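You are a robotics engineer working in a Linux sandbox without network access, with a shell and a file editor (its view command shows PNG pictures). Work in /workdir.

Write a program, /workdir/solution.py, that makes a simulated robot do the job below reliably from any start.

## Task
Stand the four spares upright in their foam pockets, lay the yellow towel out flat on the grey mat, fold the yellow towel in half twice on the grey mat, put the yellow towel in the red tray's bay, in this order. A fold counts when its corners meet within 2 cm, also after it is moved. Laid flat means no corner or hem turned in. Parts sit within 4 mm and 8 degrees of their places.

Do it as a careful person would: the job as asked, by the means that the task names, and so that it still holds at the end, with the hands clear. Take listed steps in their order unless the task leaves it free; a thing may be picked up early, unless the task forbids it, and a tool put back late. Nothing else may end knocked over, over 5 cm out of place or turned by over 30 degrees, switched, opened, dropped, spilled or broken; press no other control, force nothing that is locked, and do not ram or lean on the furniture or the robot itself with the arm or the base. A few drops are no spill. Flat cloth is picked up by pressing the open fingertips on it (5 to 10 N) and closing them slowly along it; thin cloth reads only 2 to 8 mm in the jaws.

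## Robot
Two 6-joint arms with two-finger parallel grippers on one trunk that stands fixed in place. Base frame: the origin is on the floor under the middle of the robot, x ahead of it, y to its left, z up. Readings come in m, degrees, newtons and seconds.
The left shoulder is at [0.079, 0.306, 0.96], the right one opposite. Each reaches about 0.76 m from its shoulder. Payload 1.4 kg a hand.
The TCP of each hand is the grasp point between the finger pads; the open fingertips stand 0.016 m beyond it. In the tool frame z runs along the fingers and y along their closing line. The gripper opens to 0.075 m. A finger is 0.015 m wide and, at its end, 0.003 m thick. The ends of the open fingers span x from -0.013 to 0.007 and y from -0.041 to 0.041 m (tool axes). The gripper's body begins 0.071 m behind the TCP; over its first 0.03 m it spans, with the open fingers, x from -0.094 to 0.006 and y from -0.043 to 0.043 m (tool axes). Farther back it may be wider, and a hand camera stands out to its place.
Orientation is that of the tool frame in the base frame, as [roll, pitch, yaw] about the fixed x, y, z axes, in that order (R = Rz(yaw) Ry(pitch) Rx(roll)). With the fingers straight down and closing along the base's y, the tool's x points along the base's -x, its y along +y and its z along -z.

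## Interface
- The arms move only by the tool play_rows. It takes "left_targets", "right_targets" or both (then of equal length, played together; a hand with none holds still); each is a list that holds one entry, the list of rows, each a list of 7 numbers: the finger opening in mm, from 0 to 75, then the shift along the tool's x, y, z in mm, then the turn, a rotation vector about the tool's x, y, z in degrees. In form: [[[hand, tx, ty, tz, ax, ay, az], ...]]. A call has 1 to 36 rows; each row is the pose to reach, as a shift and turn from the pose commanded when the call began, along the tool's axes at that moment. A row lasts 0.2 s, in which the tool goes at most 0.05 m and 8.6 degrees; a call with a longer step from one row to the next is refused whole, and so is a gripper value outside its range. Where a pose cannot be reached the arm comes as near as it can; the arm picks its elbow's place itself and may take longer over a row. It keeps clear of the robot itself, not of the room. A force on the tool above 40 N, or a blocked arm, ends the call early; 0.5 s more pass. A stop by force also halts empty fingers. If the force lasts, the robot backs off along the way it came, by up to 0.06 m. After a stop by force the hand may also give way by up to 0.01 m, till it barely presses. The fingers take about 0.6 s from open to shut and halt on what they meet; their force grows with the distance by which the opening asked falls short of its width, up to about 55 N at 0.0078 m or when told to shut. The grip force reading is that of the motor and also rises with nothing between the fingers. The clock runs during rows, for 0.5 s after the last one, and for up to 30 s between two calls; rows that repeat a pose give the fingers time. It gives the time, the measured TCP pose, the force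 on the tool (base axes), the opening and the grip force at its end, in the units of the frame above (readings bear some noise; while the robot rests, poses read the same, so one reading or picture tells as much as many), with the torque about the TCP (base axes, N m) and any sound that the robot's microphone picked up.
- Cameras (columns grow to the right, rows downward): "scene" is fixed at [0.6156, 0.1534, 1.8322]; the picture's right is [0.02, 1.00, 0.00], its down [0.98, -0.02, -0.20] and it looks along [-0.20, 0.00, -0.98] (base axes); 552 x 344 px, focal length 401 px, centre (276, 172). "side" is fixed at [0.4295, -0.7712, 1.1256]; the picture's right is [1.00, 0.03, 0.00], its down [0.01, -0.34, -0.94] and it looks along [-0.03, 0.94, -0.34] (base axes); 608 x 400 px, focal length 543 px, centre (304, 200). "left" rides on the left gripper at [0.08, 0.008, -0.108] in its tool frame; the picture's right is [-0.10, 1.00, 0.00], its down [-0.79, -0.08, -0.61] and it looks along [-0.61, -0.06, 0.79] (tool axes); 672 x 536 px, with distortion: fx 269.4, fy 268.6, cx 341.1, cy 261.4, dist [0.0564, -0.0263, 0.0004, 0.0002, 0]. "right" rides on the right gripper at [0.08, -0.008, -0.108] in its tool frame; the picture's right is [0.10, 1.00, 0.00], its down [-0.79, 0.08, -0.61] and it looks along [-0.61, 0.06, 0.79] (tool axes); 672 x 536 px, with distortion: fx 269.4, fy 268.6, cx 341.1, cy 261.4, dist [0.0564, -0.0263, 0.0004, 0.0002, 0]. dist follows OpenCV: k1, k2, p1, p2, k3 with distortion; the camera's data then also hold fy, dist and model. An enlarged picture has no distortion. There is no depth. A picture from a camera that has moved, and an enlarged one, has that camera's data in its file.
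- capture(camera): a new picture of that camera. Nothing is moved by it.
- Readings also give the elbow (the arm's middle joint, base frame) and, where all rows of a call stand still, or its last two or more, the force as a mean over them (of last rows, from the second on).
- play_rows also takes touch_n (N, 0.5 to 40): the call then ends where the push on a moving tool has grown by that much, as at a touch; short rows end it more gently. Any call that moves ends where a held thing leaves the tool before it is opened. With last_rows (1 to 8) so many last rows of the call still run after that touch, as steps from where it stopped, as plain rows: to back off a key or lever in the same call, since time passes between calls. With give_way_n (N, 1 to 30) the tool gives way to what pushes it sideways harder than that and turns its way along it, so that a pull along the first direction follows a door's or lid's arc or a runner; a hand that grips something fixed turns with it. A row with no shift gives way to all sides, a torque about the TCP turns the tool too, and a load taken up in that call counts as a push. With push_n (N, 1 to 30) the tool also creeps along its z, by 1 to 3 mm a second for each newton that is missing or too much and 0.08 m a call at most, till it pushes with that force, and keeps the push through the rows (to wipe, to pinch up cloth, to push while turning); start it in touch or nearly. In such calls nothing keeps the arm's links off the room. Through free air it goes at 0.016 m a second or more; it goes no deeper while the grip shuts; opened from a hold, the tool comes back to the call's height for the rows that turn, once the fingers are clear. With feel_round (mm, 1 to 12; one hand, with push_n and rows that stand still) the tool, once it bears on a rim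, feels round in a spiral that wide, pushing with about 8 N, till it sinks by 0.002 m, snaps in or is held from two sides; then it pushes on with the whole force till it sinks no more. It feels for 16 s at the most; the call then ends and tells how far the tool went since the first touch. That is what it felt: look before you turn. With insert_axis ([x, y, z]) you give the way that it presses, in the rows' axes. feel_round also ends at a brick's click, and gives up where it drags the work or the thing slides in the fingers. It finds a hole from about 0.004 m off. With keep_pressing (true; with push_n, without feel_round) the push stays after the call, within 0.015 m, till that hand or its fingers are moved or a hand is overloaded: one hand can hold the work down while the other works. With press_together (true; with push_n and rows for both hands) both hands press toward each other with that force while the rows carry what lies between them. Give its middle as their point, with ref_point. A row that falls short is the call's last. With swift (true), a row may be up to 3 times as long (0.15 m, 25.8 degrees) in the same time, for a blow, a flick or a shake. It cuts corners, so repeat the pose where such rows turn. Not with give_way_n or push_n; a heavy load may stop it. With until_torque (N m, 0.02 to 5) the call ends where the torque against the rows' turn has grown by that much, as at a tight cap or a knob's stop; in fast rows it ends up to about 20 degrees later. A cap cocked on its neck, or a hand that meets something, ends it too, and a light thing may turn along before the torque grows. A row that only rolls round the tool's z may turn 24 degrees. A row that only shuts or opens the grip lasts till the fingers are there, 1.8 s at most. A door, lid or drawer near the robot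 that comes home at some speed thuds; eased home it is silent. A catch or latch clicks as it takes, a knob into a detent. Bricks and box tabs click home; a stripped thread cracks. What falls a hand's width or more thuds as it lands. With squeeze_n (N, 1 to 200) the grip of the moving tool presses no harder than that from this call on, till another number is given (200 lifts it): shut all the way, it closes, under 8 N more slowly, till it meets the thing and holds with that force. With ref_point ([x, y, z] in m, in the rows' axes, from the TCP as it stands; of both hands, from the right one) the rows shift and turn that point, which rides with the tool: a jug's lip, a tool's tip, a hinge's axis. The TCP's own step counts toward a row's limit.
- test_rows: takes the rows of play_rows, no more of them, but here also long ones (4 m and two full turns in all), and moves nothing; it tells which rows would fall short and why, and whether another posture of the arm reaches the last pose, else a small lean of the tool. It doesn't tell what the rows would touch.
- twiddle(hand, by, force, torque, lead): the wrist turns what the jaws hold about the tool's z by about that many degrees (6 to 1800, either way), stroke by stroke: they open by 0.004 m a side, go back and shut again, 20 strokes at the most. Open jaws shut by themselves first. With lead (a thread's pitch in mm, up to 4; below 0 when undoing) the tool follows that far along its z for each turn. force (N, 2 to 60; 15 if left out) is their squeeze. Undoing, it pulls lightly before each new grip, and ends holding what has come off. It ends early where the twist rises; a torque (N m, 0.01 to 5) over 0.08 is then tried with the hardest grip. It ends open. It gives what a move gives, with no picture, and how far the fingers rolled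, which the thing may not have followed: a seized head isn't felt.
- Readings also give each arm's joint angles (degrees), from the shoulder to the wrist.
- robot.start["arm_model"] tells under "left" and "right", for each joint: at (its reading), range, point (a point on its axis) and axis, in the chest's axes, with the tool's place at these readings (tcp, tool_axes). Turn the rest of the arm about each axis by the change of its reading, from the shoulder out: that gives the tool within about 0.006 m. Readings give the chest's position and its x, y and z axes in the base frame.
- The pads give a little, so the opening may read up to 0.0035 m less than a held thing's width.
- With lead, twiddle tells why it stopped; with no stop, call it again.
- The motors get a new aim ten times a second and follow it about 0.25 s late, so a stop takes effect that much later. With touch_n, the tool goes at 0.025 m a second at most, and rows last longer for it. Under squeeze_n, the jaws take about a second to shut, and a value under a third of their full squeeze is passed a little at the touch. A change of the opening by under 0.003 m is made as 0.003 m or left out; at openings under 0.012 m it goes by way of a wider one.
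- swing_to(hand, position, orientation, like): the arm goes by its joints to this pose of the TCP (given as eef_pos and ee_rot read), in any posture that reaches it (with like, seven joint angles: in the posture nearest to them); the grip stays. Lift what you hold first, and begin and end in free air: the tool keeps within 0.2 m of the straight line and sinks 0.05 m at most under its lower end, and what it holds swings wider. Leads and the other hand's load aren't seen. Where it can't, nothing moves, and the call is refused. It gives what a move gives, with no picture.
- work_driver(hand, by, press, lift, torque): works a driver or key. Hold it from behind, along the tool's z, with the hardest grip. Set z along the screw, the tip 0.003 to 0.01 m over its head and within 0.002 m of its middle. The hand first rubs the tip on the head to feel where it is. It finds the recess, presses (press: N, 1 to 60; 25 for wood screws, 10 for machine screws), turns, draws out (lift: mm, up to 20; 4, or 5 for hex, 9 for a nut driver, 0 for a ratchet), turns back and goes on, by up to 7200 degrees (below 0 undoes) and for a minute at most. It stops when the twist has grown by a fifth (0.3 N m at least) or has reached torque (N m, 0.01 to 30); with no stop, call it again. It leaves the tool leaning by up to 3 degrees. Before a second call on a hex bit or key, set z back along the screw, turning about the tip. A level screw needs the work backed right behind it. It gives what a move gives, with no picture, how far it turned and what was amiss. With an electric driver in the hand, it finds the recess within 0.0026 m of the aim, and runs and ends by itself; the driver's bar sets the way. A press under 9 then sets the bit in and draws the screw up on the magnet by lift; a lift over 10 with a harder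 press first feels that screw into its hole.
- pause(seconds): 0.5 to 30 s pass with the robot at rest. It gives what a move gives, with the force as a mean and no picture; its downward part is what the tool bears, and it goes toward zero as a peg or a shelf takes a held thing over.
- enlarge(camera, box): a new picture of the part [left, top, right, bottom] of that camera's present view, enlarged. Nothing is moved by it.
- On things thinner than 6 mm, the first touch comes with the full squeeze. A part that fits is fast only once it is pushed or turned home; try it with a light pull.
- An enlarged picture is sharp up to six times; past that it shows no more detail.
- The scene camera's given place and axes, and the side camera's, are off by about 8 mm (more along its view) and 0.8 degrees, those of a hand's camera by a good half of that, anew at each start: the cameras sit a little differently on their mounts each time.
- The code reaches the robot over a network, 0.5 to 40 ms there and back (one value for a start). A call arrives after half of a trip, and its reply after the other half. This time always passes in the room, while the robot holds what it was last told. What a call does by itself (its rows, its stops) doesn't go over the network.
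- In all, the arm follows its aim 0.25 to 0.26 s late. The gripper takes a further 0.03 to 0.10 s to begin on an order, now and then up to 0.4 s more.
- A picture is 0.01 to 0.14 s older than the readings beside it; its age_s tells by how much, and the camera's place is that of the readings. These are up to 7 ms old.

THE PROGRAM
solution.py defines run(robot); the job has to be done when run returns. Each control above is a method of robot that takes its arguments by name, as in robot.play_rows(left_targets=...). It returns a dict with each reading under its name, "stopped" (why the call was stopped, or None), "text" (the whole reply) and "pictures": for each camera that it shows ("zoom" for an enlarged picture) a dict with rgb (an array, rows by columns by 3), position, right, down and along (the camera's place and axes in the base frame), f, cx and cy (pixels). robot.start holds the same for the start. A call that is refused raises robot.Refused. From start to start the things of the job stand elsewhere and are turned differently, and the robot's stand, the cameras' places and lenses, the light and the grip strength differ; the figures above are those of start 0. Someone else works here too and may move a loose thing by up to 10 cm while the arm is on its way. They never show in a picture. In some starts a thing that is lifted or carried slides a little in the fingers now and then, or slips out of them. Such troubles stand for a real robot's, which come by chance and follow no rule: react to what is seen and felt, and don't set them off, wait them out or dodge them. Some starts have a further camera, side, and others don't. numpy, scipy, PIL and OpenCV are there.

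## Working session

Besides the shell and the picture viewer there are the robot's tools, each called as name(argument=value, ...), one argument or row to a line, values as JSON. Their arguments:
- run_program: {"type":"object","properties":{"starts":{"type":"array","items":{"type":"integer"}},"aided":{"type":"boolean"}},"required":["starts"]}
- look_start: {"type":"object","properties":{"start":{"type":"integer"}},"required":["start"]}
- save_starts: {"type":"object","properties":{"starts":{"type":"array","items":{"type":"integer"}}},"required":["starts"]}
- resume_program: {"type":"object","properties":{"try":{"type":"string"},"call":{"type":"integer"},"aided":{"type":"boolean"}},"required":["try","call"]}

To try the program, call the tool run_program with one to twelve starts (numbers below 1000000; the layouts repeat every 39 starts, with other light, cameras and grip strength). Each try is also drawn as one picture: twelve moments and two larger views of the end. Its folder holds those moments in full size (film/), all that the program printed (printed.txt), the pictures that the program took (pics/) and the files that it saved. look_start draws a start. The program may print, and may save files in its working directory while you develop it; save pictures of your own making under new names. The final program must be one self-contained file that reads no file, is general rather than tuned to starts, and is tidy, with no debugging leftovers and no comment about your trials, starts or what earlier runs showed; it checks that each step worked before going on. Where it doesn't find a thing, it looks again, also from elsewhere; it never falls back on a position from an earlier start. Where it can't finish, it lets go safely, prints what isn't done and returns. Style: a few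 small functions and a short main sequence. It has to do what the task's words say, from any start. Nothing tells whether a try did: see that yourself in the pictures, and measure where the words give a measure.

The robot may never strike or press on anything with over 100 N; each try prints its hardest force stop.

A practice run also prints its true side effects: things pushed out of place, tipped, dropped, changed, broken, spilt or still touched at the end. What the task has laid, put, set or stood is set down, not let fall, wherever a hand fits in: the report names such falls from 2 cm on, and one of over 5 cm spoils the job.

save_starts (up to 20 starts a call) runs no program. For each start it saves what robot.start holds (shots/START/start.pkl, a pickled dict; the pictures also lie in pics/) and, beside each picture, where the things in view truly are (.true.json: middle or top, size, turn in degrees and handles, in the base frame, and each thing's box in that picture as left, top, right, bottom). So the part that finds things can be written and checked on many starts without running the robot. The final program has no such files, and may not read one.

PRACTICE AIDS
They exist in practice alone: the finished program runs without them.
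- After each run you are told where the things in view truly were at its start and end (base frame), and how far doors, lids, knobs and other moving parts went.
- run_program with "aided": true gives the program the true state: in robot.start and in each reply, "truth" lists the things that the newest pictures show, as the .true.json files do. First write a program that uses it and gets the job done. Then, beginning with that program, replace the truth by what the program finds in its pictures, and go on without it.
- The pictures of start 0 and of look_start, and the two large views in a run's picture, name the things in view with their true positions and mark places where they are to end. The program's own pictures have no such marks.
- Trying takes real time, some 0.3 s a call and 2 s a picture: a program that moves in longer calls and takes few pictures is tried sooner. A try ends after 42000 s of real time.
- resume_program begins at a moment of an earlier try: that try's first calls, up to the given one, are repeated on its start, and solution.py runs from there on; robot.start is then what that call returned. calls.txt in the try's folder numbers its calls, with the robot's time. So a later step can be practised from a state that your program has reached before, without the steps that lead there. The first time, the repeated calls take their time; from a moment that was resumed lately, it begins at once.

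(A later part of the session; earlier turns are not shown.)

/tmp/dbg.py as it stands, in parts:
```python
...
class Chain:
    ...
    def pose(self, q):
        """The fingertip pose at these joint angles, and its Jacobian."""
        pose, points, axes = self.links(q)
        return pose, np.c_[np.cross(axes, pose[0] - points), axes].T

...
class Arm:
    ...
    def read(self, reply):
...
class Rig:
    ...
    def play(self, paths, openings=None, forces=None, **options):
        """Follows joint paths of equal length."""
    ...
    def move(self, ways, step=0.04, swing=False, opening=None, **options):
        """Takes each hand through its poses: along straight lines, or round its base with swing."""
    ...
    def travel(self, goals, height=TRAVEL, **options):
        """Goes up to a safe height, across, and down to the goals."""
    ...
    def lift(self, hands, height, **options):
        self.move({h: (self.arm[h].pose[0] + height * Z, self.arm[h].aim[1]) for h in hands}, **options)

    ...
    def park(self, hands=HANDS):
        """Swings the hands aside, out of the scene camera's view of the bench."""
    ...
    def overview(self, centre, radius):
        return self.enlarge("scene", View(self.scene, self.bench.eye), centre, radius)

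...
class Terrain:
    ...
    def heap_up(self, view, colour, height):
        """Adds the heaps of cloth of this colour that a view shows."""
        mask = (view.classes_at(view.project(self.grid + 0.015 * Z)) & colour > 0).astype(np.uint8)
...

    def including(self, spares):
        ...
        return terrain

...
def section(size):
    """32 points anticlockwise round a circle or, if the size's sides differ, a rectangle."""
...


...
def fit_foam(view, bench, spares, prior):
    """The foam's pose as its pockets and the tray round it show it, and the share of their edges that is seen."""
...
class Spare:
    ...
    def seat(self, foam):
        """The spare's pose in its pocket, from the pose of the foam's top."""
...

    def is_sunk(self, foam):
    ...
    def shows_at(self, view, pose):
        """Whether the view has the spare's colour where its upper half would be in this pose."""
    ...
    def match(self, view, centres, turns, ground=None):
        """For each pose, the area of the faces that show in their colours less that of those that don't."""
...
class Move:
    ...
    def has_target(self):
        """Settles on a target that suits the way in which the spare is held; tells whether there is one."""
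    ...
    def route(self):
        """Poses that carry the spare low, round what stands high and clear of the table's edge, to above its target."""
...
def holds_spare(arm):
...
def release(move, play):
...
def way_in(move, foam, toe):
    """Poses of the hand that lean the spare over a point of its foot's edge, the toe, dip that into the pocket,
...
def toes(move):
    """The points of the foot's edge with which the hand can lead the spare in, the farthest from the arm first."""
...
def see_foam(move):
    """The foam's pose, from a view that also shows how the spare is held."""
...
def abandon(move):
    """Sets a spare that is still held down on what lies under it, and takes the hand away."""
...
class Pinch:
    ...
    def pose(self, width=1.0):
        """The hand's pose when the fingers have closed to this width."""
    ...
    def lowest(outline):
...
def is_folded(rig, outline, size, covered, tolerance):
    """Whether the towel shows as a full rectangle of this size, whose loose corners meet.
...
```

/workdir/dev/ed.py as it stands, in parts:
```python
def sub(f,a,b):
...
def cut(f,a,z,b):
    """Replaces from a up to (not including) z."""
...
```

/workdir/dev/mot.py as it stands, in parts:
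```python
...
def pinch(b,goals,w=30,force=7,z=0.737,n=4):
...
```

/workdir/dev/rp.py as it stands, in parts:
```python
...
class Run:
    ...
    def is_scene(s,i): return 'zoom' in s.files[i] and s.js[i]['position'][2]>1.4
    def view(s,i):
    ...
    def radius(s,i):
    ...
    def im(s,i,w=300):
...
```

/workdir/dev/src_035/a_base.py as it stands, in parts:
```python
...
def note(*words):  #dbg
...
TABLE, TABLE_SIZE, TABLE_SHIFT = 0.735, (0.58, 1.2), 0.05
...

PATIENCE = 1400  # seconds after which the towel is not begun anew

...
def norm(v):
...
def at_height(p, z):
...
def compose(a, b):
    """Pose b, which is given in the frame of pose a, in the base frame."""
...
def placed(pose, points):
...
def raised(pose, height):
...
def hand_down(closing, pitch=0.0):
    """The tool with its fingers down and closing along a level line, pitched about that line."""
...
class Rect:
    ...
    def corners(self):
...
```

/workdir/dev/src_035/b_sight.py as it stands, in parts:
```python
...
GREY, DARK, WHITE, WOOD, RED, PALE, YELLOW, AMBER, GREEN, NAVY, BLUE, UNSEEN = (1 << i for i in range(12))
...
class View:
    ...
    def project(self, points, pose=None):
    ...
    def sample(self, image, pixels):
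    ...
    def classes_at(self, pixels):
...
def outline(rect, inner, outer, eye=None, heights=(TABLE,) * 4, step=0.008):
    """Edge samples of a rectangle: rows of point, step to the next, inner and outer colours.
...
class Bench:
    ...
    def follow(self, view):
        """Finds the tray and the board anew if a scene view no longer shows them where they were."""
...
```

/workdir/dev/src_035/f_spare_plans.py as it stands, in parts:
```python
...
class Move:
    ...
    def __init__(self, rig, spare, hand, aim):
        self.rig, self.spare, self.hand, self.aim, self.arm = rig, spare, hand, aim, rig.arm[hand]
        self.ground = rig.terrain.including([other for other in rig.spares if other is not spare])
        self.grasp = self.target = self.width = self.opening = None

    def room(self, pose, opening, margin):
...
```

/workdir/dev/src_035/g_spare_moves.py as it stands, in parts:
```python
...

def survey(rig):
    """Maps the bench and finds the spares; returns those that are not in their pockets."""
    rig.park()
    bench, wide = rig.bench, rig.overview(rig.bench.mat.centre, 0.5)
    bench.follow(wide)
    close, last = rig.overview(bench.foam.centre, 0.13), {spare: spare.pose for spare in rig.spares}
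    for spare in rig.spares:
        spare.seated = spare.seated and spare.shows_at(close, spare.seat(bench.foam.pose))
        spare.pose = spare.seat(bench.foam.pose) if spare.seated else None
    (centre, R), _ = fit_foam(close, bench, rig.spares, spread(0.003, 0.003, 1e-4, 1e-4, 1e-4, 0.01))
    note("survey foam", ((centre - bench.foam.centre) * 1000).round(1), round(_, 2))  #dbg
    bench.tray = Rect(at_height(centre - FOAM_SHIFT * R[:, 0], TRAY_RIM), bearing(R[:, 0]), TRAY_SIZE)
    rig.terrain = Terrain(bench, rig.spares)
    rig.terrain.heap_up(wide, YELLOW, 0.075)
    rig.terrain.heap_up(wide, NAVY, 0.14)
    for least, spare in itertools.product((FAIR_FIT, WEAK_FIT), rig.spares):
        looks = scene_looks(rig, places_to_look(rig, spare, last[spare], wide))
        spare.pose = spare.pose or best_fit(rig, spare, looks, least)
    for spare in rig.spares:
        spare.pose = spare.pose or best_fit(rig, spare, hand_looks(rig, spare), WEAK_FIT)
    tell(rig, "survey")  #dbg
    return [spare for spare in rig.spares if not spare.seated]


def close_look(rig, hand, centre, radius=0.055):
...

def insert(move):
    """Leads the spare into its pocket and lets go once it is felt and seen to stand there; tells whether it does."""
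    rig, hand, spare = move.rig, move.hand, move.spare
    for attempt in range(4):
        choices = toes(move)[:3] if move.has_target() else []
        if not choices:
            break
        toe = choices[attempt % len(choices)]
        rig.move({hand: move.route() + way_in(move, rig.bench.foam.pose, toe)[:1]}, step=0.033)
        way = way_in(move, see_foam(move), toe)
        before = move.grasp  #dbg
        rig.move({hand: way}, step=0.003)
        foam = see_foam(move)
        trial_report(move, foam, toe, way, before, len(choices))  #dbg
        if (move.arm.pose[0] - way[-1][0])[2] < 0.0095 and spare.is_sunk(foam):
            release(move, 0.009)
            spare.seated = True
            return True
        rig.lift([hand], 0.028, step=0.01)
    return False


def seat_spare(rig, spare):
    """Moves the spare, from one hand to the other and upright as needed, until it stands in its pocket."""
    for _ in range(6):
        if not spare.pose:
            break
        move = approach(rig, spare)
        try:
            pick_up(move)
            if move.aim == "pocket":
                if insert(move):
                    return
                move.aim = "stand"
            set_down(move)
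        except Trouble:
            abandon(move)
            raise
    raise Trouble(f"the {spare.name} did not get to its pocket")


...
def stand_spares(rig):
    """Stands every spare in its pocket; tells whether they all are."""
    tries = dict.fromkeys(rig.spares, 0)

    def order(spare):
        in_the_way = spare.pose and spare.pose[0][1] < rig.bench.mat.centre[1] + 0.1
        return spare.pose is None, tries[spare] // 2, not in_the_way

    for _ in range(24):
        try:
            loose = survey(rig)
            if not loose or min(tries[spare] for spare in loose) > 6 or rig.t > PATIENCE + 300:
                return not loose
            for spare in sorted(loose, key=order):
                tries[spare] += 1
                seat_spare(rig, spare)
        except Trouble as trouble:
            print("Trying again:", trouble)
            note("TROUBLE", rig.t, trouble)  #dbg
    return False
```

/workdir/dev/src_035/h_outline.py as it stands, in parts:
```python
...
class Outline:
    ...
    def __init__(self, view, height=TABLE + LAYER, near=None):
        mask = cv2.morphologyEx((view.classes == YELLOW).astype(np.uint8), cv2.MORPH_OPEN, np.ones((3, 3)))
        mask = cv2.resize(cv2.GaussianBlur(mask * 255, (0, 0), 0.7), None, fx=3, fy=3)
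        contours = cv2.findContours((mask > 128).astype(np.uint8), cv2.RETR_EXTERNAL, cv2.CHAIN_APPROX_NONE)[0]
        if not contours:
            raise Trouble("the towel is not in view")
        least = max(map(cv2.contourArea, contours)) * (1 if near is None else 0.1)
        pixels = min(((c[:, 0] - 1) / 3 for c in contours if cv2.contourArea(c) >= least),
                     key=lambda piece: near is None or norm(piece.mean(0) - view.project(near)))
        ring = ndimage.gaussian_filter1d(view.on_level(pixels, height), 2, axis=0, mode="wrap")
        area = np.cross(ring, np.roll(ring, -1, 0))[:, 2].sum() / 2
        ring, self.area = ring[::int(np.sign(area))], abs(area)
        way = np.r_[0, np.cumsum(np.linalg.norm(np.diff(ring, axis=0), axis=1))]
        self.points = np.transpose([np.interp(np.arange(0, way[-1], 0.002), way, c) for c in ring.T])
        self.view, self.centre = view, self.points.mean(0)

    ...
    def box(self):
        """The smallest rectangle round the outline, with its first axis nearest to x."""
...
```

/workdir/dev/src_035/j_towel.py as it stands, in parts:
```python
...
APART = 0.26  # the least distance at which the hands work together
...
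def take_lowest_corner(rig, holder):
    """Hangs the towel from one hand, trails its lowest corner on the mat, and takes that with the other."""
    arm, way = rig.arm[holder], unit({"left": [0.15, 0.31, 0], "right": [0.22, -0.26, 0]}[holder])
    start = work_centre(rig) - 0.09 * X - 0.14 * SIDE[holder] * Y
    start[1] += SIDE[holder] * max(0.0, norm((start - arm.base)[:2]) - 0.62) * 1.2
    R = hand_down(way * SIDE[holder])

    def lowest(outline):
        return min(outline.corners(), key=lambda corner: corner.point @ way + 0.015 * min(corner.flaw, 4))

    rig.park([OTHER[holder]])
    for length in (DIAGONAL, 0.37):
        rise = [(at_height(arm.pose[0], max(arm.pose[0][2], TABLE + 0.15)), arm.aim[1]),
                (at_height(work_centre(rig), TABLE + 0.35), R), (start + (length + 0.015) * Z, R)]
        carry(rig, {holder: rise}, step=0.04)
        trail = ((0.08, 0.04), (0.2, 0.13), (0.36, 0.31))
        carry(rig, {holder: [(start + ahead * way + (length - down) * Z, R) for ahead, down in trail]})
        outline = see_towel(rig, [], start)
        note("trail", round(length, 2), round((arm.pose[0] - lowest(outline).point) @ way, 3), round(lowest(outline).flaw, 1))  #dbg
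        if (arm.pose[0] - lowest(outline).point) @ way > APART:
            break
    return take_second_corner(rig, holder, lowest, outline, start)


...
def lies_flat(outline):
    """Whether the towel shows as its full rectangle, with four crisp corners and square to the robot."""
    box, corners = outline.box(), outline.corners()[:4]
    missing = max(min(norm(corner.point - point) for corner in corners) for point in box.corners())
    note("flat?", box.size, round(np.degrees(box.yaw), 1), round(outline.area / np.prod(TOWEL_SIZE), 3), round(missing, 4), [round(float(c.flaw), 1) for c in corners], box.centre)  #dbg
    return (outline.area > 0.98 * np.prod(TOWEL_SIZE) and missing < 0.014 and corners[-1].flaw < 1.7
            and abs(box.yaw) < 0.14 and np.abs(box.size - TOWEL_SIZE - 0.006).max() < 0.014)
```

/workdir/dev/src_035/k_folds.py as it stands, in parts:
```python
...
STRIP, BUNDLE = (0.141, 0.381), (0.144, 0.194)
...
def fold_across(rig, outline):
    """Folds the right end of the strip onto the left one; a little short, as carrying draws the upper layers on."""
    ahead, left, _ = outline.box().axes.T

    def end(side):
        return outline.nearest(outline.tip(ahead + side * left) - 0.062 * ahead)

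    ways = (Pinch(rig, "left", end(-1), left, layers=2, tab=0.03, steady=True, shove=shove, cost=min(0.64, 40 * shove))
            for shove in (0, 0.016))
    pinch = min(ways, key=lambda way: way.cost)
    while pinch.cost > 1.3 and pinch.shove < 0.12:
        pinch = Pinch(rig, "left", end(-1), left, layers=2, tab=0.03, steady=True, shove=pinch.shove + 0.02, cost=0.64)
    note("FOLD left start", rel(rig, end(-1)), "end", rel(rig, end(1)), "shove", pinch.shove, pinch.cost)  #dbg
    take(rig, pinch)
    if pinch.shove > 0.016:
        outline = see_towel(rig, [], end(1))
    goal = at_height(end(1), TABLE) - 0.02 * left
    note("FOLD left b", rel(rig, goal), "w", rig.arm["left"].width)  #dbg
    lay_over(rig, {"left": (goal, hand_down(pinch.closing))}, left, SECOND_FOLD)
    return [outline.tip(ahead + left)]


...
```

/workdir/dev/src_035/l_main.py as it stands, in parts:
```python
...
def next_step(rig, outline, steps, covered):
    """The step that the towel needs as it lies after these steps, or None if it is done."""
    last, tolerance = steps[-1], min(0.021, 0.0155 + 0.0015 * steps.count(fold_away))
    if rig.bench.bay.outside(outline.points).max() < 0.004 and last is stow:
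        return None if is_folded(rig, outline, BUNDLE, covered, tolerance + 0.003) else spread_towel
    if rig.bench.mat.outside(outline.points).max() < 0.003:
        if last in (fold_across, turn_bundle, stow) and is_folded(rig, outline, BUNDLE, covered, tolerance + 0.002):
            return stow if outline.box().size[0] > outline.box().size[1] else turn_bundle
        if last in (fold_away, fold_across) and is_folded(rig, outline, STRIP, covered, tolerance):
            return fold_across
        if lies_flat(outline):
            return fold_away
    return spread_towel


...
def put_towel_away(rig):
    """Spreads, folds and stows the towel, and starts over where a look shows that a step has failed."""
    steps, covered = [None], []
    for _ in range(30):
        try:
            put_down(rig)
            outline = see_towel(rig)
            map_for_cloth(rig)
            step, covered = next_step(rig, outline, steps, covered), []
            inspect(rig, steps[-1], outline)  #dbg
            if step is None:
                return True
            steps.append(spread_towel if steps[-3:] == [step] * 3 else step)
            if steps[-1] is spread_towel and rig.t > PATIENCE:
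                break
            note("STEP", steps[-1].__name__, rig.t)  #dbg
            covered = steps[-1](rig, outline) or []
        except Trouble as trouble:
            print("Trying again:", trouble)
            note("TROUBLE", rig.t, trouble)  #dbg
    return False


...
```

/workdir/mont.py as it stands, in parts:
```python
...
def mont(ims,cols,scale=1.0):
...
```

```bash
cd /workdir; cat src/e_spare_sight.py; cat runs/035_start204/printed.txt | cut -c1-150 | head -20; cat > dev/t78.py <<'E'
exec(open('dev/rp.py').read())
r=Run('035_start204')
idx=[i for i in range(len(r.files)) if r.is_scene(i) and .11<r.radius(i)<.16]
print(idx,[r.times[i] for i in idx])
k=[i for i in idx if r.times[i]>100][0]
ims=[r.im(i,400) for i in idx[:4]]+[r.im(i,400) for i in range(k-12,k)]
cv2.imwrite('v/a.png',mont(ims,4)); print('ok')
E
python dev/t78.py
```

```text
# ---------------------------------------------------------------- finding the spares

POCKET_PLAY = 0.00186
WEAK_FIT, FAIR_FIT, GOOD_FIT = 0.55, 0.85, 1.3  # of at most 2
HONEY, PRINTED = YELLOW | AMBER, UNSEEN << 1
LIGHT = WHITE | UNSEEN << 2  # white, or any dull tone where it is in the shade
POSTURES = ((0, 0), (0.26, 1), (0.4, 1), (np.pi / 2, 0), (np.pi / 2, 1), (np.pi, 0))  # lean, and whether it may vary


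def section(size):
    """32 points anticlockwise round a circle or, if the size's sides differ, a rectangle."""
    ring = np.array([heading(k * np.pi / 16) for k in range(32)])
    return ring / (1 if size[0] == size[1] else np.abs(ring).max(1, keepdims=True)) * [size[0], size[1], 0] / 2


def edge_rows(starts, ends, inner, outer):
    return np.c_[(starts + ends) / 2, ends - starts, inner, outer]


def moved_edges(edges, pose):
    return np.c_[placed(pose, edges[:, :3]), edges[:, 3:6] @ pose[1].T, edges[:, 6:]]


def fit_pose(view, edges, pose, prior, reaches):
    """The pose near this one at which edge samples, given in its frame, fit the view; and the share that agrees.

    The reaches tell how far, in metres, each round of the fit looks for the edges."""
    def model(x):
        return view.pose, moved_edges(edges, shifted(pose, x, pose[0]))

    sight = (pose[0] - view.pose[0]) @ pose[1]
    change, _, agreeing = fit_edges(view, model, prior, np.int32(np.multiply(reaches, view.focal[0] / norm(sight)) + 2))
    lengths = np.linalg.norm(np.cross(edges[:, 3:6], sight), axis=1)
    return shifted(pose, change, pose[0]), lengths[agreeing].sum() / lengths.sum()


def fit_foam(view, bench, spares, prior):
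    """The foam's pose as its pockets and the tray round it show it, and the share of their edges that is seen."""
    for spare in spares:
        if spare.pose:
            hidden = cv2.convexHull(np.int32(view.project(placed(spare.pose, 1.04 * spare.hull))))
            cv2.fillConvexPoly(view.classes, hidden, UNSEEN)
    pose = bench.foam.pose
    edges = np.vstack([edge_rows(s.rim, np.roll(s.rim, -1, 0), [DULL] * 32, [DULL] * 32) for s in spares]
                      + [moved_edges(tray_edges(bench.tray, view.pose[0], 0.004), inverse(pose))])
    edges = edges[view.classes_at(view.project(placed(pose, edges[:, :3]))) != UNSEEN]
    if len(edges) < 20:
        raise Trouble("the foam is not in view")
    return fit_pose(view, edges, pose, prior, (0.006, 0.004, 0.002, 0.001, 0.0005))


class Spare:
    """A spare: its shape as a mesh of coloured faces, the place of its pocket, and where it was last seen.

    Its surfaces run from the middle of its foot to that of its top, each to a share of its width and height."""

    def __init__(self, name, size, pocket, marks, surfaces, squeeze, crest=0.0, reversible=False):
        self.name, self.size, self.pocket, self.marks = name, np.array(size), pocket, marks
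        self.squeeze, self.reversible, self.round = squeeze, reversible, size[0] == size[1]
        self.pose, self.seated = None, False
        profile, colours = [np.zeros(2)], []
        for width, height, colour in surfaces:
            count = int(norm((profile[-1] - (width, height)) * [size[1] / 2, size[2]]) / 0.005) + 1
            profile += list(np.linspace(profile[-1], (width, height), count + 1)[1:])
            colours += [[colour] * 32] * count
        mesh = np.array([section(size) * width + (height - 0.5) * size[2] * Z for width, height in profile])
        self.quads = np.array([mesh[:-1], np.roll(mesh[:-1], -1, 1), np.roll(mesh[1:], -1, 1), mesh[1:]])
        self.middles = self.quads.mean(0)
        self.normals = np.cross(self.quads[2] - self.quads[0], self.quads[3] - self.quads[1]) / 2
        self.sure = np.array(colours)
        self.maybe = np.select([self.sure & PRINTED > 0, self.sure == HONEY, self.sure == DARK, self.sure == LIGHT],
                               [ANY, HONEY | WOOD, DARK | GREY, DULL], self.sure)
        self.sure &= ANY
        self.vivid = self.sure[0, 0] & ~DULL
        self.hull = np.vstack([section(size)[::2] + up * Z for up in np.linspace(-0.5, 0.5, 4) * size[2]])
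        self.hull = np.vstack([self.hull, (size[2] / 2 + crest) * Z])
        self.rim = section(self.size + POCKET_PLAY) + pocket * Y

    def seat(self, foam):
        """The spare's pose in its pocket, from the pose of the foam's top."""
        return compose(foam, (np.array([0, self.pocket, POCKET_FLOOR - FOAM_TOP + self.size[2] / 2]), np.eye(3)))

    def is_sunk(self, foam):
        off = placed(inverse(self.seat(foam)), self.pose[0])
        return norm(off[:2]) < 0.008 and off[2] < 0.006

    def shows_at(self, view, pose):
        """Whether the view has the spare's colour where its upper half would be in this pose."""
        points = placed(pose, self.middles[self.middles[..., 2] > 0])
        return np.mean(view.classes_at(view.project(points)) == self.marks[0]) > 0.2

    def match(self, view, centres, turns, ground=None):
        """For each pose, the area of the faces that show in their colours less that of those that don't."""
        middles, normals = (v.reshape(-1, 3)[::3] for v in (self.middles, self.normals))
        sure, maybe = self.sure.ravel()[::3], self.maybe.ravel()[::3]
        sight = (view.pose[0] - centres)[:, None] @ turns - middles
        points = centres[:, None] + middles @ turns.transpose(0, 2, 1)
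        area = ((sight * normals).sum(2) / np.linalg.norm(sight, axis=2)).clip(0)
        if ground:
            area[ground.hides(points)] = 0
        classes = view.classes_at(view.project(points))
        return (area * (1 * (classes & sure > 0) - (classes & (maybe | UNSEEN) == 0))).sum(1), area @ (sure > 0)

    def likeness(self, view, ground, pose):
        gain, area = self.match(view, pose[0][None], pose[1][None], ground)
        return gain[0] / max(area[0], 1e-6)

    def search(self, view, seed, ground, lean, free):
        """The pose with this lean, resting on the ground near the seed, that best matches the view's colours."""
        random = np.random.default_rng(0)
        spins, azimuths = random.integers(0, 4, 240) * np.pi / 2, random.uniform(0, 2 * np.pi, 240)
        turns = Rotation.from_euler("zxz", np.c_[spins, np.full(240, lean), azimuths]).as_matrix()
        centres = seed + random.normal(0, 0.008, (240, 3))
        for scatter in (1.2, 0.8, 0.5, 0.3, 0.2, 0):
            centres[:, 2] -= ground.gaps(centres[:, None] + 0.9 * self.hull @ turns.transpose(0, 2, 1)).min(1) - 0.002
            best = np.tile(np.argsort(-self.match(view, centres, turns)[0])[:10], 12)
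            nudges = random.normal(0, scatter, (120, 6)) * (np.arange(120) >= 10)[:, None]
            centres = centres[best] + 0.003 * nudges[:, :3]
            turns = Rotation.from_rotvec([0.1 * free, 0.1 * free, 0.2] * nudges[:, 3:]).as_matrix() @ turns[best]
        return centres[0], turns[0]

    def edges(self, eye):
        """Samples of the outline, the borders between colours and the top's rim, for an eye in the spare's frame."""
        facing, rows = ((eye - self.middles) * self.normals).sum(2) > 0, []
        top = self.normals[..., 2] > 0.9 * np.linalg.norm(self.normals, axis=2)
        for k, shift in enumerate(((1, 0), (0, -1), (-1, 0), (0, 1))):
            starts, ends = self.quads[k], self.quads[(k + 1) % 4]
            open_to, sure, maybe, rim = (np.roll(v, shift, (0, 1)) for v in (facing, self.sure, self.maybe, top))
            border = ((sure > 0) | (self.sure == DARK)) & (sure & self.sure == 0) | rim & ~top & (k == 2)
            outer = np.where(open_to, maybe, ANY & ~self.sure & ~self.vivid)
            shown = facing & (self.sure > 0) & (starts != ends).any(2) & (~open_to | border) & (outer > 0)
            rows.append(edge_rows(starts[shown], ends[shown], self.maybe[shown], outer[shown]))
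        return np.vstack(rows)

    def fit(self, view, ground, pose, prior):
        """A score for the pose near this one at which the spare's edges fit a close view, and that pose."""
        for reaches in ((0.005, 0.004), (0.003, 0.002), (0.001, 0.0006, 0.0006)):
            edges = self.edges(placed(inverse(pose), view.pose[0]))
            edges = edges[~ground.hides(placed(pose, edges[:, :3]))]
            if len(edges) < 8:
                return 0.0, pose
            pose, support = fit_pose(view, edges, pose, prior, reaches)
        return support + self.likeness(view, ground, pose) - 40 * max(0, self.depth_in(ground, pose) - 0.004), pose

    def depth_in(self, ground, pose):
        return -ground.gaps(placed(pose, self.hull * [0.7, 0.7, 1] if pose[1][2, 2] > 0.5 else self.hull)).min()

    def label_agrees(self, view, pose):
        """From 1, if the end in view is a printed top or a plain foot, to -1 if it is not."""
        sight = unit(placed(inverse(pose), view.pose[0]))[2]
        end = placed(pose, level_grid(np.sign(sight) * self.size[2] / 2 * Z, 0.7 * self.size[:2], 0.001))
        contrast = view.sample(view.tone, view.project(end))[..., 0].std()
        return np.clip(4 * sight, -1, 1) * np.clip(contrast / 0.03 - 2, -1, 1)

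    def oddness(self, view, ground, pose):
        """How much speaks against a pose: leaning on level ground, standing on its head, or a misplaced label."""
        lean, level = tilt(pose[1][:, 2]), np.ptp(ground.at(placed(pose, 1.2 * self.hull))) < 0.003
        return ((0.05 + 0.4 * level) * (abs(np.sin(2 * lean)) > 0.25) + 0.15 * (lean > 2.5)
                - 0.2 * (not self.round and self.label_agrees(view, pose)))

    def seek(self, view, ground, near, top, last=None):
        """The best fit of the spare near a point, where its top is expected in that direction."""
        fits, guesses = [], [(last, 0)] if last else []
        for lean, free in POSTURES:
            centre, found = self.search(view, near, ground, lean, free)
            guesses += [((centre, R), free) for R in [found] + [found * [1, -1, -1]] * (lean == np.pi / 2)
                        if R[:, 2] @ top > 0 or not self.reversible]
        for guess, free in guesses:
            score, pose = self.fit(view, ground, guess, spread(0.003, 0.003, 0.002, [0.015 + 0.1 * free] * 2, 0.1))
            change = norm(pose[1][:, 2] - top)
            fits.append((score - self.oddness(view, ground, pose) - 0.02 * change - min(0.1, 0.3 * change), pose))
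        note("   find", self.name, near, [(round(np.degrees(tilt(f[1][1][:, 2]))), round(float(f[0]), 2)) for f in fits])  #dbg
        return max(fits, key=first, default=(0.0, last))

    def find_again(self, view, ground):
        """Finds the spare near its last pose, at the distance from the camera at which it rests on the ground."""
        score, pose = self.seek(view, ground, self.pose[0], self.pose[1][:, 2], self.pose)
        self.pose = pose if score > FAIR_FIT else None
        if self.pose and abs(depth := self.depth_in(ground, self.pose)) < 0.005:
            sight = unit(view.pose[0] - self.pose[0])
            self.pose = self.pose[0] + depth * (Z + sight[2] * at_height(sight, 0)), self.pose[1]
        return self.pose is not None

    def find_in_hand(self, view, ground, expected, hand):
        """The spare's pose between the pads of a hand, along which it may have slid or swung; with its score."""
        best, axes = (FAIR_FIT, expected), np.kron(np.eye(2), hand[1])
        prior = axes @ spread(0.003, 0.001, 0.003, 0.015, 0.05, 0.015) @ axes.T
        for swing, slide in itertools.product((0, 0.3, -0.3, 0.7, -0.7), (0, 0.005, -0.005, 0.012)):
            guess = shifted(expected, np.r_[-slide * Z, swing * hand[1][:, 1]], placed(hand, -0.008 * Z))
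            score, pose = self.fit(view, ground, guess, prior)
            change = 20 * norm(pose[0] - expected[0]) + norm(pose[1][:, 2] - expected[1][:, 2])
            best = max(best, (score - min(0.5, change), pose), key=first)
            if best[0] > 1.5:
                break
        return best

    def sightings(self, view, ground, others):
        """Places on the table, away from the others, where a wide view may show the spare; the likeliest first."""
        grid, found = level_grid(ground.table.centre + 0.03 * Z, ground.table.size - 0.04, 0.003), []
        masks = [(view.classes_at(view.project(grid)) & mark > 0).astype(np.float32) for mark in self.marks]
        peaks = np.max([cv2.GaussianBlur(m, (0, 0), 3.5) - 2 * cv2.GaussianBlur(m, (0, 0), 12) for m in masks], 0)
        for _ in range(8):
            for point in others:
                peaks[np.linalg.norm((grid - point)[..., :2], axis=2) < 0.028] = -1
            others = [grid.reshape(-1, 3)[peaks.argmax()]]
            poses = [self.search(view, others[0], ground, lean, 0) for lean in (0, np.pi / 2)]
            found.append(max(((self.likeness(view, ground, p) + 2 * peaks.max(), p[0]) for p in poses), key=first))
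        return [centre for promise, centre in sorted(found, key=first, reverse=True)
                if promise > 0.45 and ground.table.outside(centre) < -0.015]


def make_spares():
    box = [(1, 0, GREEN), (1, 1, GREEN), (0.9, 1, GREEN), (0, 1, GREEN | PRINTED)]
    jar = [(1, 0, HONEY), (1, 0.705, HONEY), (1.005, 1, LIGHT), (0.8, 1, LIGHT), (0, 1, WHITE | PRINTED)]
    reel = [(1, 0, BLUE), (1, 0.06, BLUE), (1, 0.8, PRINTED), (1, 0.94, ANY & ~BLUE), (1, 1, BLUE), (0, 1, BLUE)]
    capacitor = [(1.0, 0, WHITE), (1.0, 0.99, LIGHT), (0.92, 1.02, PRINTED), (0, 1.02, DARK)]
    return [Spare("crimp box", (0.052, 0.028, 0.032), -0.028, [GREEN], box, 20),
            Spare("flux jar", (0.042, 0.042, 0.0333), 0.030, [WHITE, WHITE | AMBER], jar, 30),
            Spare("solder reel", (0.036, 0.036, 0.034), 0.084, [BLUE, BLUE | NAVY], reel, 30, reversible=True),
            Spare("capacitor", (0.030, 0.030, 0.050), -0.082, [WHITE, WHITE | DARK], capacitor, 30, crest=0.006)]
Trying again: the solder reel did not get to its pocket
Trying again: the solder reel did not get to its pocket
Trying again: the solder reel did not get to its pocket
Trying again: the solder reel did not get to its pocket
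Trying again: the solder reel did not get to its pocket
Trying again: the solder reel did not get to its pocket
Not done: not all four spares stand in their pockets.
Not done: the towel does not lie folded in the bay.
[8, 82, 87, 93, 99, 103, 108, 114, 118, 123, 129, 134, 138, 144, 148, 153, 159, 163, 168, 174, 178, 183] [17.8, 266.7, 269.3, 272.6, 292.9, 295.4, 298.6, 319.5, 322.0, 325.3, 346.2, 348.9, 351.7, 372.6, 375.0, 378.1, 399.5, 402.0, 405.2, 426.2, 428.7, 431.9]
ok
```

View /workdir/v/a.png

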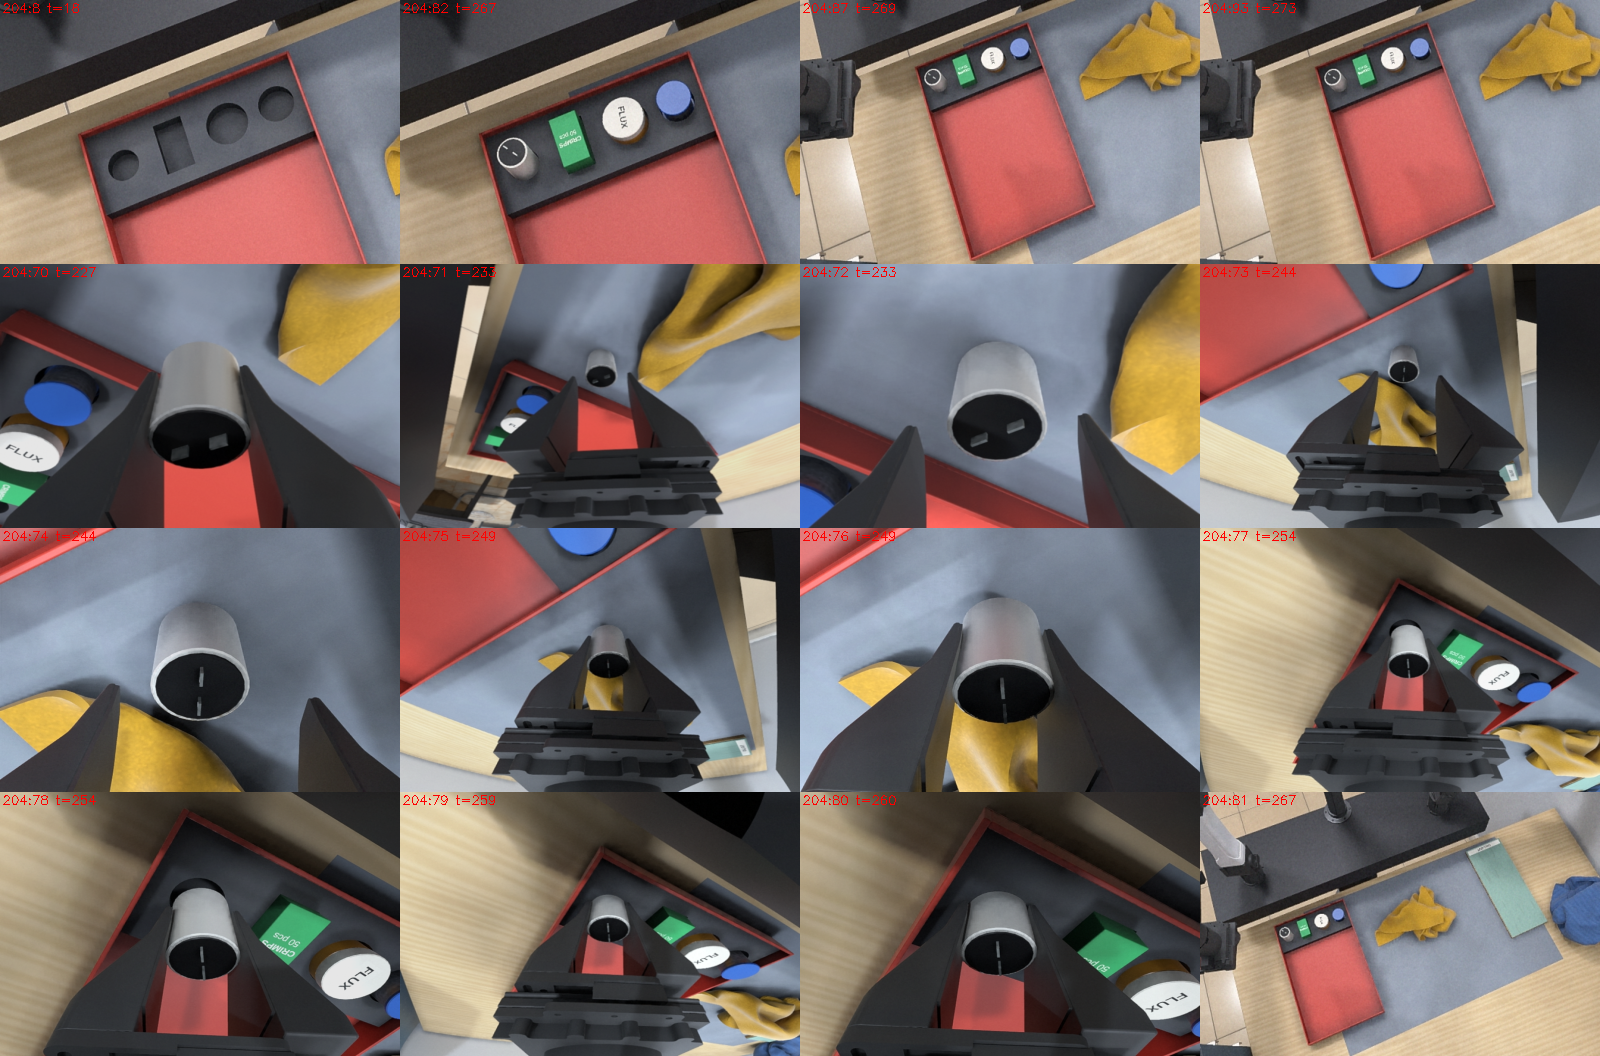

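```bash
cd /workdir; sed -n 1,187p src/b_sight.py | grep -n "def classify" -A48; sed -n 215,231p src/b_sight.py
```

```text
76:    def classify(self, grey):
77-        """Sorts the pixels by their colour relative to that of the mat."""
78-        self.grey, self.tone = grey, self.tones() - np.float32(grey)
79-        red, blue, bright = self.tone.transpose(2, 0, 1)
80-        rules = {RED: (red > 0.5) & (blue > -0.5) & (bright + red > -1.2), YELLOW: (blue < -0.6) & (red > 0.05),
81-                 AMBER: (blue < -0.47) & (red > 0.25), GREEN: (red < -0.45) & (blue < -0.25),
82-                 BLUE: (blue > 0.3) & (blue + 0.55 * red > 0.21) | (blue > 0.42),
83-                 NAVY: (blue > 0.18) & (red < -0.13), DARK: bright < -0.8, PALE: (red < -0.06) & (blue < -0.05),
84-                 WOOD: (blue < -0.19) & (red > 0.04),
85-                 WHITE: (blue < 0.25 * (bright - 0.3).clip(-0.2)) & (red < 0.14) | (self.rgb.min(2) > 245)}
86-        self.classes = np.select(list(rules.values()), list(rules), GREY).astype(np.int16)
87-        return self
88-
89-    def edge_offsets(self, pixels, normals, inner, outer, reach):
90-        """How far along each normal the picture changes from the inner colours to the outer ones.
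91-
92-        Where the outer colours include the inner ones, it has to get brighter."""
93-        steps = np.arange(-reach - 4, reach + 5)
94-        probes = pixels[:, None] + steps[None, :, None] * normals[:, None]
95-        classes, colours = self.classes_at(probes), self.sample(self.rgb, probes)
96-        before, after = classes & inner[:, None] > 0, classes & outer[:, None] > 0
97-        slope = np.zeros(classes.shape)
98-        slope[:, 1:-1] = np.linalg.norm(colours[:, 2:] - colours[:, :-2], axis=2)
99-        score = slope / (1 + (steps / (0.7 * reach + 1)) ** 2)
100-        score[:, 4:-4] *= before[:, 1:-7] & before[:, 2:-6] & after[:, 6:-2] & after[:, 7:-1]
101-        score[:, 1:-1] *= (inner & ~outer > 0)[:, None] | (colours[:, 2:, 1] > colours[:, :-2, 1])
102-        rows, peak = np.arange(len(pixels)), score[:, 4:-4].argmax(1) + 4
103-        a, b, c = (slope[rows, peak + k] for k in (-1, 0, 1))
104-        return steps[peak] + np.clip(0.5 * (a - c) / np.minimum(a - 2 * b + c, -1e-3), -1, 1), score[rows, peak] > 3
105-
106-
107-def level_grid(centre, size, step):
108-    a, b = (np.arange(-s / 2, s / 2 + 1e-6, step) for s in size)
109-    return centre + np.stack(np.meshgrid(a, b, [0], indexing="ij"), -1)[:, :, 0]
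110-
111-
112-def outline(rect, inner, outer, eye=None, heights=(TABLE,) * 4, step=0.008):
113-    """Edge samples of a rectangle: rows of point, step to the next, inner and outer colours.
114-
115-    With an eye, the sides that face it are taken at these heights."""
116-    rows, corners = [], rect.corners()
117-    for a, b, height in zip(corners, np.roll(corners, -1, 0), heights):
118-        points = np.linspace(a, b, round(norm(b - a) / step + 0.1))[1:-1]
119-        if eye is not None and (eye - a) @ np.cross(b - a, Z) > 0:
120-            points[:, 2] = height
121-        rows.append(np.c_[points, np.tile([*(points[1] - points[0]), inner, outer], (len(points), 1))])
122-    return np.vstack(rows)
123-
124-
    def edges(self, eye, rects=None):
        mat, tray, board = rects or (self.mat, self.tray, self.board)
        return np.vstack([outline(mat, DULL, WOOD), outline(board, PALE | WHITE, GREY | DARK | WOOD),
                          tray_edges(tray, eye)])

    def refine(self, view, camera):
        def guess(x):
            rects = [Rect(r.centre + [a, b, 0], r.yaw + c, r.size)
                     for r, (a, b, c) in zip((self.mat, self.tray, self.board), x[6:].reshape(3, 3))]
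            return shifted(self.eye, x[:6], self.eye[0]), rects

        def model(x):
            pose, rects = guess(x)
            return pose, self.edges(self.eye[0], rects)

        prior = spread([0.01 * camera] * 3, [0.014 * camera] * 3, [0.02, 0.02, 0.05] * 3)
        self.eye, (self.mat, self.tray, self.board) = guess(fit_edges(view, model, prior, (12, 8, 5, 3, 3))[0])
```

```bash
cd /workdir; cat > /tmp/e.py <<'E'
exec(open('dev/ed.py').read())
# second fold
sub('k','''    goal = at_height(end(1), TABLE) - 0.02 * left
''','''    goal = at_height(end(1), TABLE) - 0.016 * left + 0.003 * ahead
''')
sub('k','(goal, hand_down(pinch.closing))}','(goal, hand_down(pinch.closing, pinch.pitch))}')
sub('k','''    """Folds the right end of the strip onto the left one; a little short, as carrying draws the upper layers on."""''',
'''    """Folds the right end of the strip onto the left one; a little short, as carrying draws the upper layers on.

    The hand keeps the pitch of its pinch, so that the hem is not twisted."""''')
# guards
sub('j','''        return min(outline.corners(), key=lambda corner: corner.point @ way + 0.015 * min(corner.flaw, 4))''',
'''        return min(outline.corners(), key=lambda c: c.point @ way + 0.015 * min(c.flaw, 4), default=None)''')
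sub('j','''        note("trail", round(length, 2), round((arm.pose[0] - lowest(outline).point) @ way, 3), round(lowest(outline).flaw, 1))  #dbg
        if (arm.pose[0] - lowest(outline).point) @ way > APART:''','''        if lowest(outline) and (arm.pose[0] - lowest(outline).point) @ way > APART:''')
sub('j','''    missing = max(min(norm(corner.point - point) for corner in corners) for point in box.corners())''',
'''    missing = max(min((norm(c.point - point) for c in corners), default=np.inf) for point in box.corners())''')
sub('h','''        if not contours:
''','''        contours = [contour for contour in contours if cv2.contourArea(contour) > 400]
        if not contours:
''')
sub('l','''        except Trouble as trouble:
            print("Trying again:", trouble)''','''        except SETBACKS as trouble:
            print("Trying again:", trouble)''')
sub('l','''    except Trouble as trouble:
        print("Giving up:", trouble)''','''    except SETBACKS as trouble:
        print("Giving up:", trouble)''')
sub('g','''        except Trouble as trouble:
            print("Trying again:", trouble)''','''        except SETBACKS as trouble:
            print("Trying again:", trouble)''')
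sub('g','''        except Trouble:
            abandon(move)''','''        except SETBACKS:
            abandon(move)''')
# tolerances and patience
sub('l','min(0.021, 0.0155 + 0.0015 * steps.count(fold_away))','min(0.019, 0.016 + 0.001 * steps.count(fold_away))')
sub('l','''        if last in (fold_across, turn_bundle, stow) and is_folded(rig, outline, BUNDLE, covered, tolerance + 0.002):''',
'''        play = {fold_across: 0.002, turn_bundle: 0.004, stow: 0.002}
        if last in play and is_folded(rig, outline, BUNDLE, covered, tolerance + play[last]):''')
sub('l','''            if steps[-1] is spread_towel and rig.t > PATIENCE:''','''            if rig.t > PATIENCE + (0 if steps[-1] is spread_towel else 330):''')
sub('a','PATIENCE = 1400','PATIENCE = 1250')
# the tray may be moved while a spare is held
cut('g','def survey(rig):','    (centre, R), _ = fit_foam(close','''def map_bench(rig):
    """Maps the bench as it is now and checks that the seated spares still show there; returns a wide view."""
    rig.park()
    bench, wide = rig.bench, rig.overview(rig.bench.mat.centre, 0.5)
    bench.follow(wide)
    close = rig.overview(bench.foam.centre, 0.13)
    for spare in rig.spares:
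        if spare.seated:
            spare.pose, spare.seated = spare.seat(bench.foam.pose), spare.shows_in(close, bench.foam)
''')
sub('g','''    rig.terrain.heap_up(wide, NAVY, 0.14)
    for least''','''    rig.terrain.heap_up(wide, NAVY, 0.14)
    return wide


def survey(rig):
    """Maps the bench and finds the spares; returns those that are not in their pockets."""
    wide, last = map_bench(rig), {spare: spare.pose for spare in rig.spares}
    for spare in rig.spares:
        spare.pose = spare.pose if spare.seated else None
    for least''')
cut('g','def insert(move):','def seat_spare','''def follow_tray(move):
    """Takes the spare aside to see where the tray is now, and brings it back above its pocket."""
    map_bench(move.rig)
    move.ground = move.obstacles()
    if move.has_target():
        move.rig.travel({move.hand: raised(compose(move.target, move.grasp), 0.08)})


def lead_in(move, toe):
    """Leads the spare into its pocket; tells whether it is felt and seen to stand there."""
    rig, hand = move.rig, move.hand
    rig.move({hand: move.route() + way_in(move, rig.bench.foam.pose, toe)[:1]}, step=0.033)
    way = way_in(move, see_foam(move), toe)
    rig.move({hand: way}, step=0.003)
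    foam = see_foam(move)
    return (move.arm.pose[0] - way[-1][0])[2] < 0.0095 and move.spare.is_sunk(foam)


def insert(move):
    """Tries to stand the spare in its pocket, and lets go if it does; tells whether it does."""
    for attempt in range(4):
        choices = toes(move)[:3] if move.has_target() else []
        if not choices:
            break
        try:
            move.spare.seated = lead_in(move, choices[attempt % len(choices)])
        except Trouble:
            if not holds_spare(move.arm):
                raise
            follow_tray(move)
            continue
        if move.spare.seated:
            release(move, 0.009)
            return True
        move.rig.lift([move.hand], 0.028, step=0.01)
    return False


''')
sub('f','''        self.ground = rig.terrain.including([other for other in rig.spares if other is not spare])
        self.grasp = self.target = self.width = self.opening = None
''','''        self.ground = self.obstacles()
        self.grasp = self.target = self.width = self.opening = None

    def obstacles(self):
        return self.rig.terrain.including([other for other in self.rig.spares if other is not self.spare])
''')
cut('e','    def shows_at(self','    def match(self','''    def shows_in(self, view, foam):
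        """Whether a view has the spare's colour above its pocket or, in a glare, something brighter than the foam."""
        upper = view.project(placed(self.seat(foam.pose), self.middles[self.middles[..., 2] > 0]))
        rim = view.project(placed(foam.pose, section(self.size + 0.012) + self.pocket * Y))
        brighter = view.sample(view.tone, upper[None])[..., 2] > np.median(view.sample(view.tone, rim[None])[..., 2]) + 0.45
        return max(np.mean(view.classes_at(upper) == self.marks[0]), np.mean(brighter) - 0.1) > 0.2

''')
E
python /tmp/e.py; grep -n "class Trouble" -B3 -A5 src/a_base.py; grep -n "def sample" -A8 src/b_sight.py; grep -n "shows_at" -r src dev/*.py | cut -c1-120; cat dev/t5.py | head -30; cat dev/t21.py | head -50
```

```text
32-PATIENCE = 1250  # seconds after which the towel is not begun anew
33-
34-
35:class Trouble(Exception):
36-    """A step could not be done."""
37-
38-
39-# ---------------------------------------------------------------- geometry
40-
48:    def sample(self, image, pixels):
49-        at = np.asarray(pixels, np.float32)
50-        grid = at.reshape(-1, at.shape[-2], 2)
51-        values = cv2.remap(image, grid[..., 0], grid[..., 1], cv2.INTER_LINEAR, borderMode=cv2.BORDER_REPLICATE)
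52-        return values.reshape(at.shape[:-1] + image.shape[2:])
53-
54-    def classes_at(self, pixels):
55-        i = np.clip(np.rint(pixels), 0, self.limit).astype(int)
56-        return np.where(self.holds(pixels), self.classes[i[..., 1], i[..., 0]], UNSEEN)
dev/solution_031_debug.py:891:    def shows_at(self, view, pose):
dev/solution_031_debug.py:1228:        spare.seated = spare.seated and spare.shows_at(close, spare.seat(bench.foam.pose)
dev/solution_035_tidy.py:874:    def shows_at(self, view, pose):
dev/solution_035_tidy.py:1209:        spare.seated = spare.seated and spare.shows_at(close, spare.seat(bench.foam.pose))
exec(open('/workdir/dev/fake.py').read())
RealOutline=Outline; SH=[None]
class V:
    def project(s,p): return p
    def holds(s,p,m): return np.array([True])
def Outline(view,height=0,near=None):
    P=SH[0]; P=np.array(P() if callable(P) else P); P=np.c_[P[:,:2],np.full(len(P),TABLE+LAYER)]; o=RealOutline.__new__(RealOutline); ring=np.vstack([P,P[:1]])
    a=np.cross(P,np.roll(P,-1,0))[:,2].sum()/2; ring=ring[::int(np.sign(a))]; o.area=abs(a); o.view=V(); o.bulk=lambda p:0
    way=np.r_[0,np.cumsum(np.linalg.norm(np.diff(ring,axis=0),axis=1))]; o.points=np.transpose([np.interp(np.arange(0,way[-1],0.002),way,c) for c in ring.T]); o.centre=o.points.mean(0); o.exposure=lambda c,e:np.random.rand(); return o
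def glance(*a): pass
Pinch.check=lambda s,v:None
spans=[]
def kite():
    h=[h for h in HANDS if holds_cloth(rig.arm[h])][0]; sg=SIDE[h]; tip=rig.arm[h].pose[0][:2]-0.3*unit([0.22,0.26*sg])
    return tip+np.array([(0,0),(0,.1),(.1,.2),(.15,.15),(.1,0)])*[1,sg]
gap0=Line.gap
def gap(s):
    if not hasattr(s,'lim'): s.lim=spans.pop(0)
    return min(gap0(s),s.lim)
Line.gap=gap
tu=take_upper_flap
def take_upper_flap(rig,line,newer):
    SH[0]=w+np.array([(.06,-.22),(.06,.22),(-.15,.07),(-.1,.0),(-.15,-.07)]); return tu(rig,line,newer)
tl=take_lowest_corner
def take_lowest_corner(rig,h):
    SH[0]=kite; return tl(rig,h)
def fa(rig,o):
    SH[0]=Rect(S,0.02,(.14,.378)).corners(); fold_away(rig,o)
for k in map(int,sys.argv[2:]):
    rig=fake_rig(k); 
exec(open('/workdir/dev/fake.py').read())
def note(*a):
    if a[0]=='plan': LAST[0]=' '.join(str(x) for x in a[2:])
LAST=['']
def setup(k,rng=None):
    rig=fake_rig(k); B=rig.bench; rig.terrain=Terrain(B,rig.spares); pic=rig.robot.start['pictures']['scene']; b=Bench(pic)
    v=View(pic,(b.eye[0]+B.mat.centre-b.mat.centre,b.eye[1])).classify(b.grey); rig.terrain.heap_up(v,YELLOW,.075); rig.terrain.heap_up(v,NAVY,.14)
    for s in rig.spares:
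        t=rig.T.get(TN[s.name])
        if not t: continue
        c=np.array(t['centre']); away=unit(at_height(c-B.board.point(np.clip(B.board.local(c)[0],-.1,.1),0),0))
        R=turn(np.cross(Z,away)*np.radians(t['tilt']))@turn(Z*np.radians(t['yaw']+90)); s.pose=(c-R[:,2]*(.003 if s.name=='capacitor' else 0),R)
    return rig
def chain(rig,s):
    out=[]
    for i in range(4):
        t0=time.time()
        try: m=plan_move(rig,s)
        except Trouble as e: m=None
        if not m: out.append(f'FAIL {time.time()-t0:.1f}s'); return out
        a=m.arm; p=raised(compose(s.pose,m.grasp),.022); a.q=a.true.solve(p); a.pose=a.true.pose(a.q)[0]; r=m.route()
        miss=max(norm(nearest(a,g)[0]-g[0]) for g in r); top=max(g[0][2] for g in r)-compose(m.target,m.grasp)[0][2]
        out.append(f'{LAST[0]} {time.time()-t0:.1f}s up {top:.3f} miss {miss:.3f}'); s.pose=m.target
        if m.aim=='pocket': break
    return out
if __name__=='__main__':
  for k in map(int,sys.argv[1:]):
    rig=setup(k); print('==',k,rig.bench.mat.centre[:2])
    for s in rig.spares:
        if s.pose: h=f"{s.name[:5]} {s.pose[0][:2].round(2)} T{np.degrees(tilt(s.pose[1][:,2])):.0f}"; print(h,'\n      '.join(chain(rig,s)))
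```

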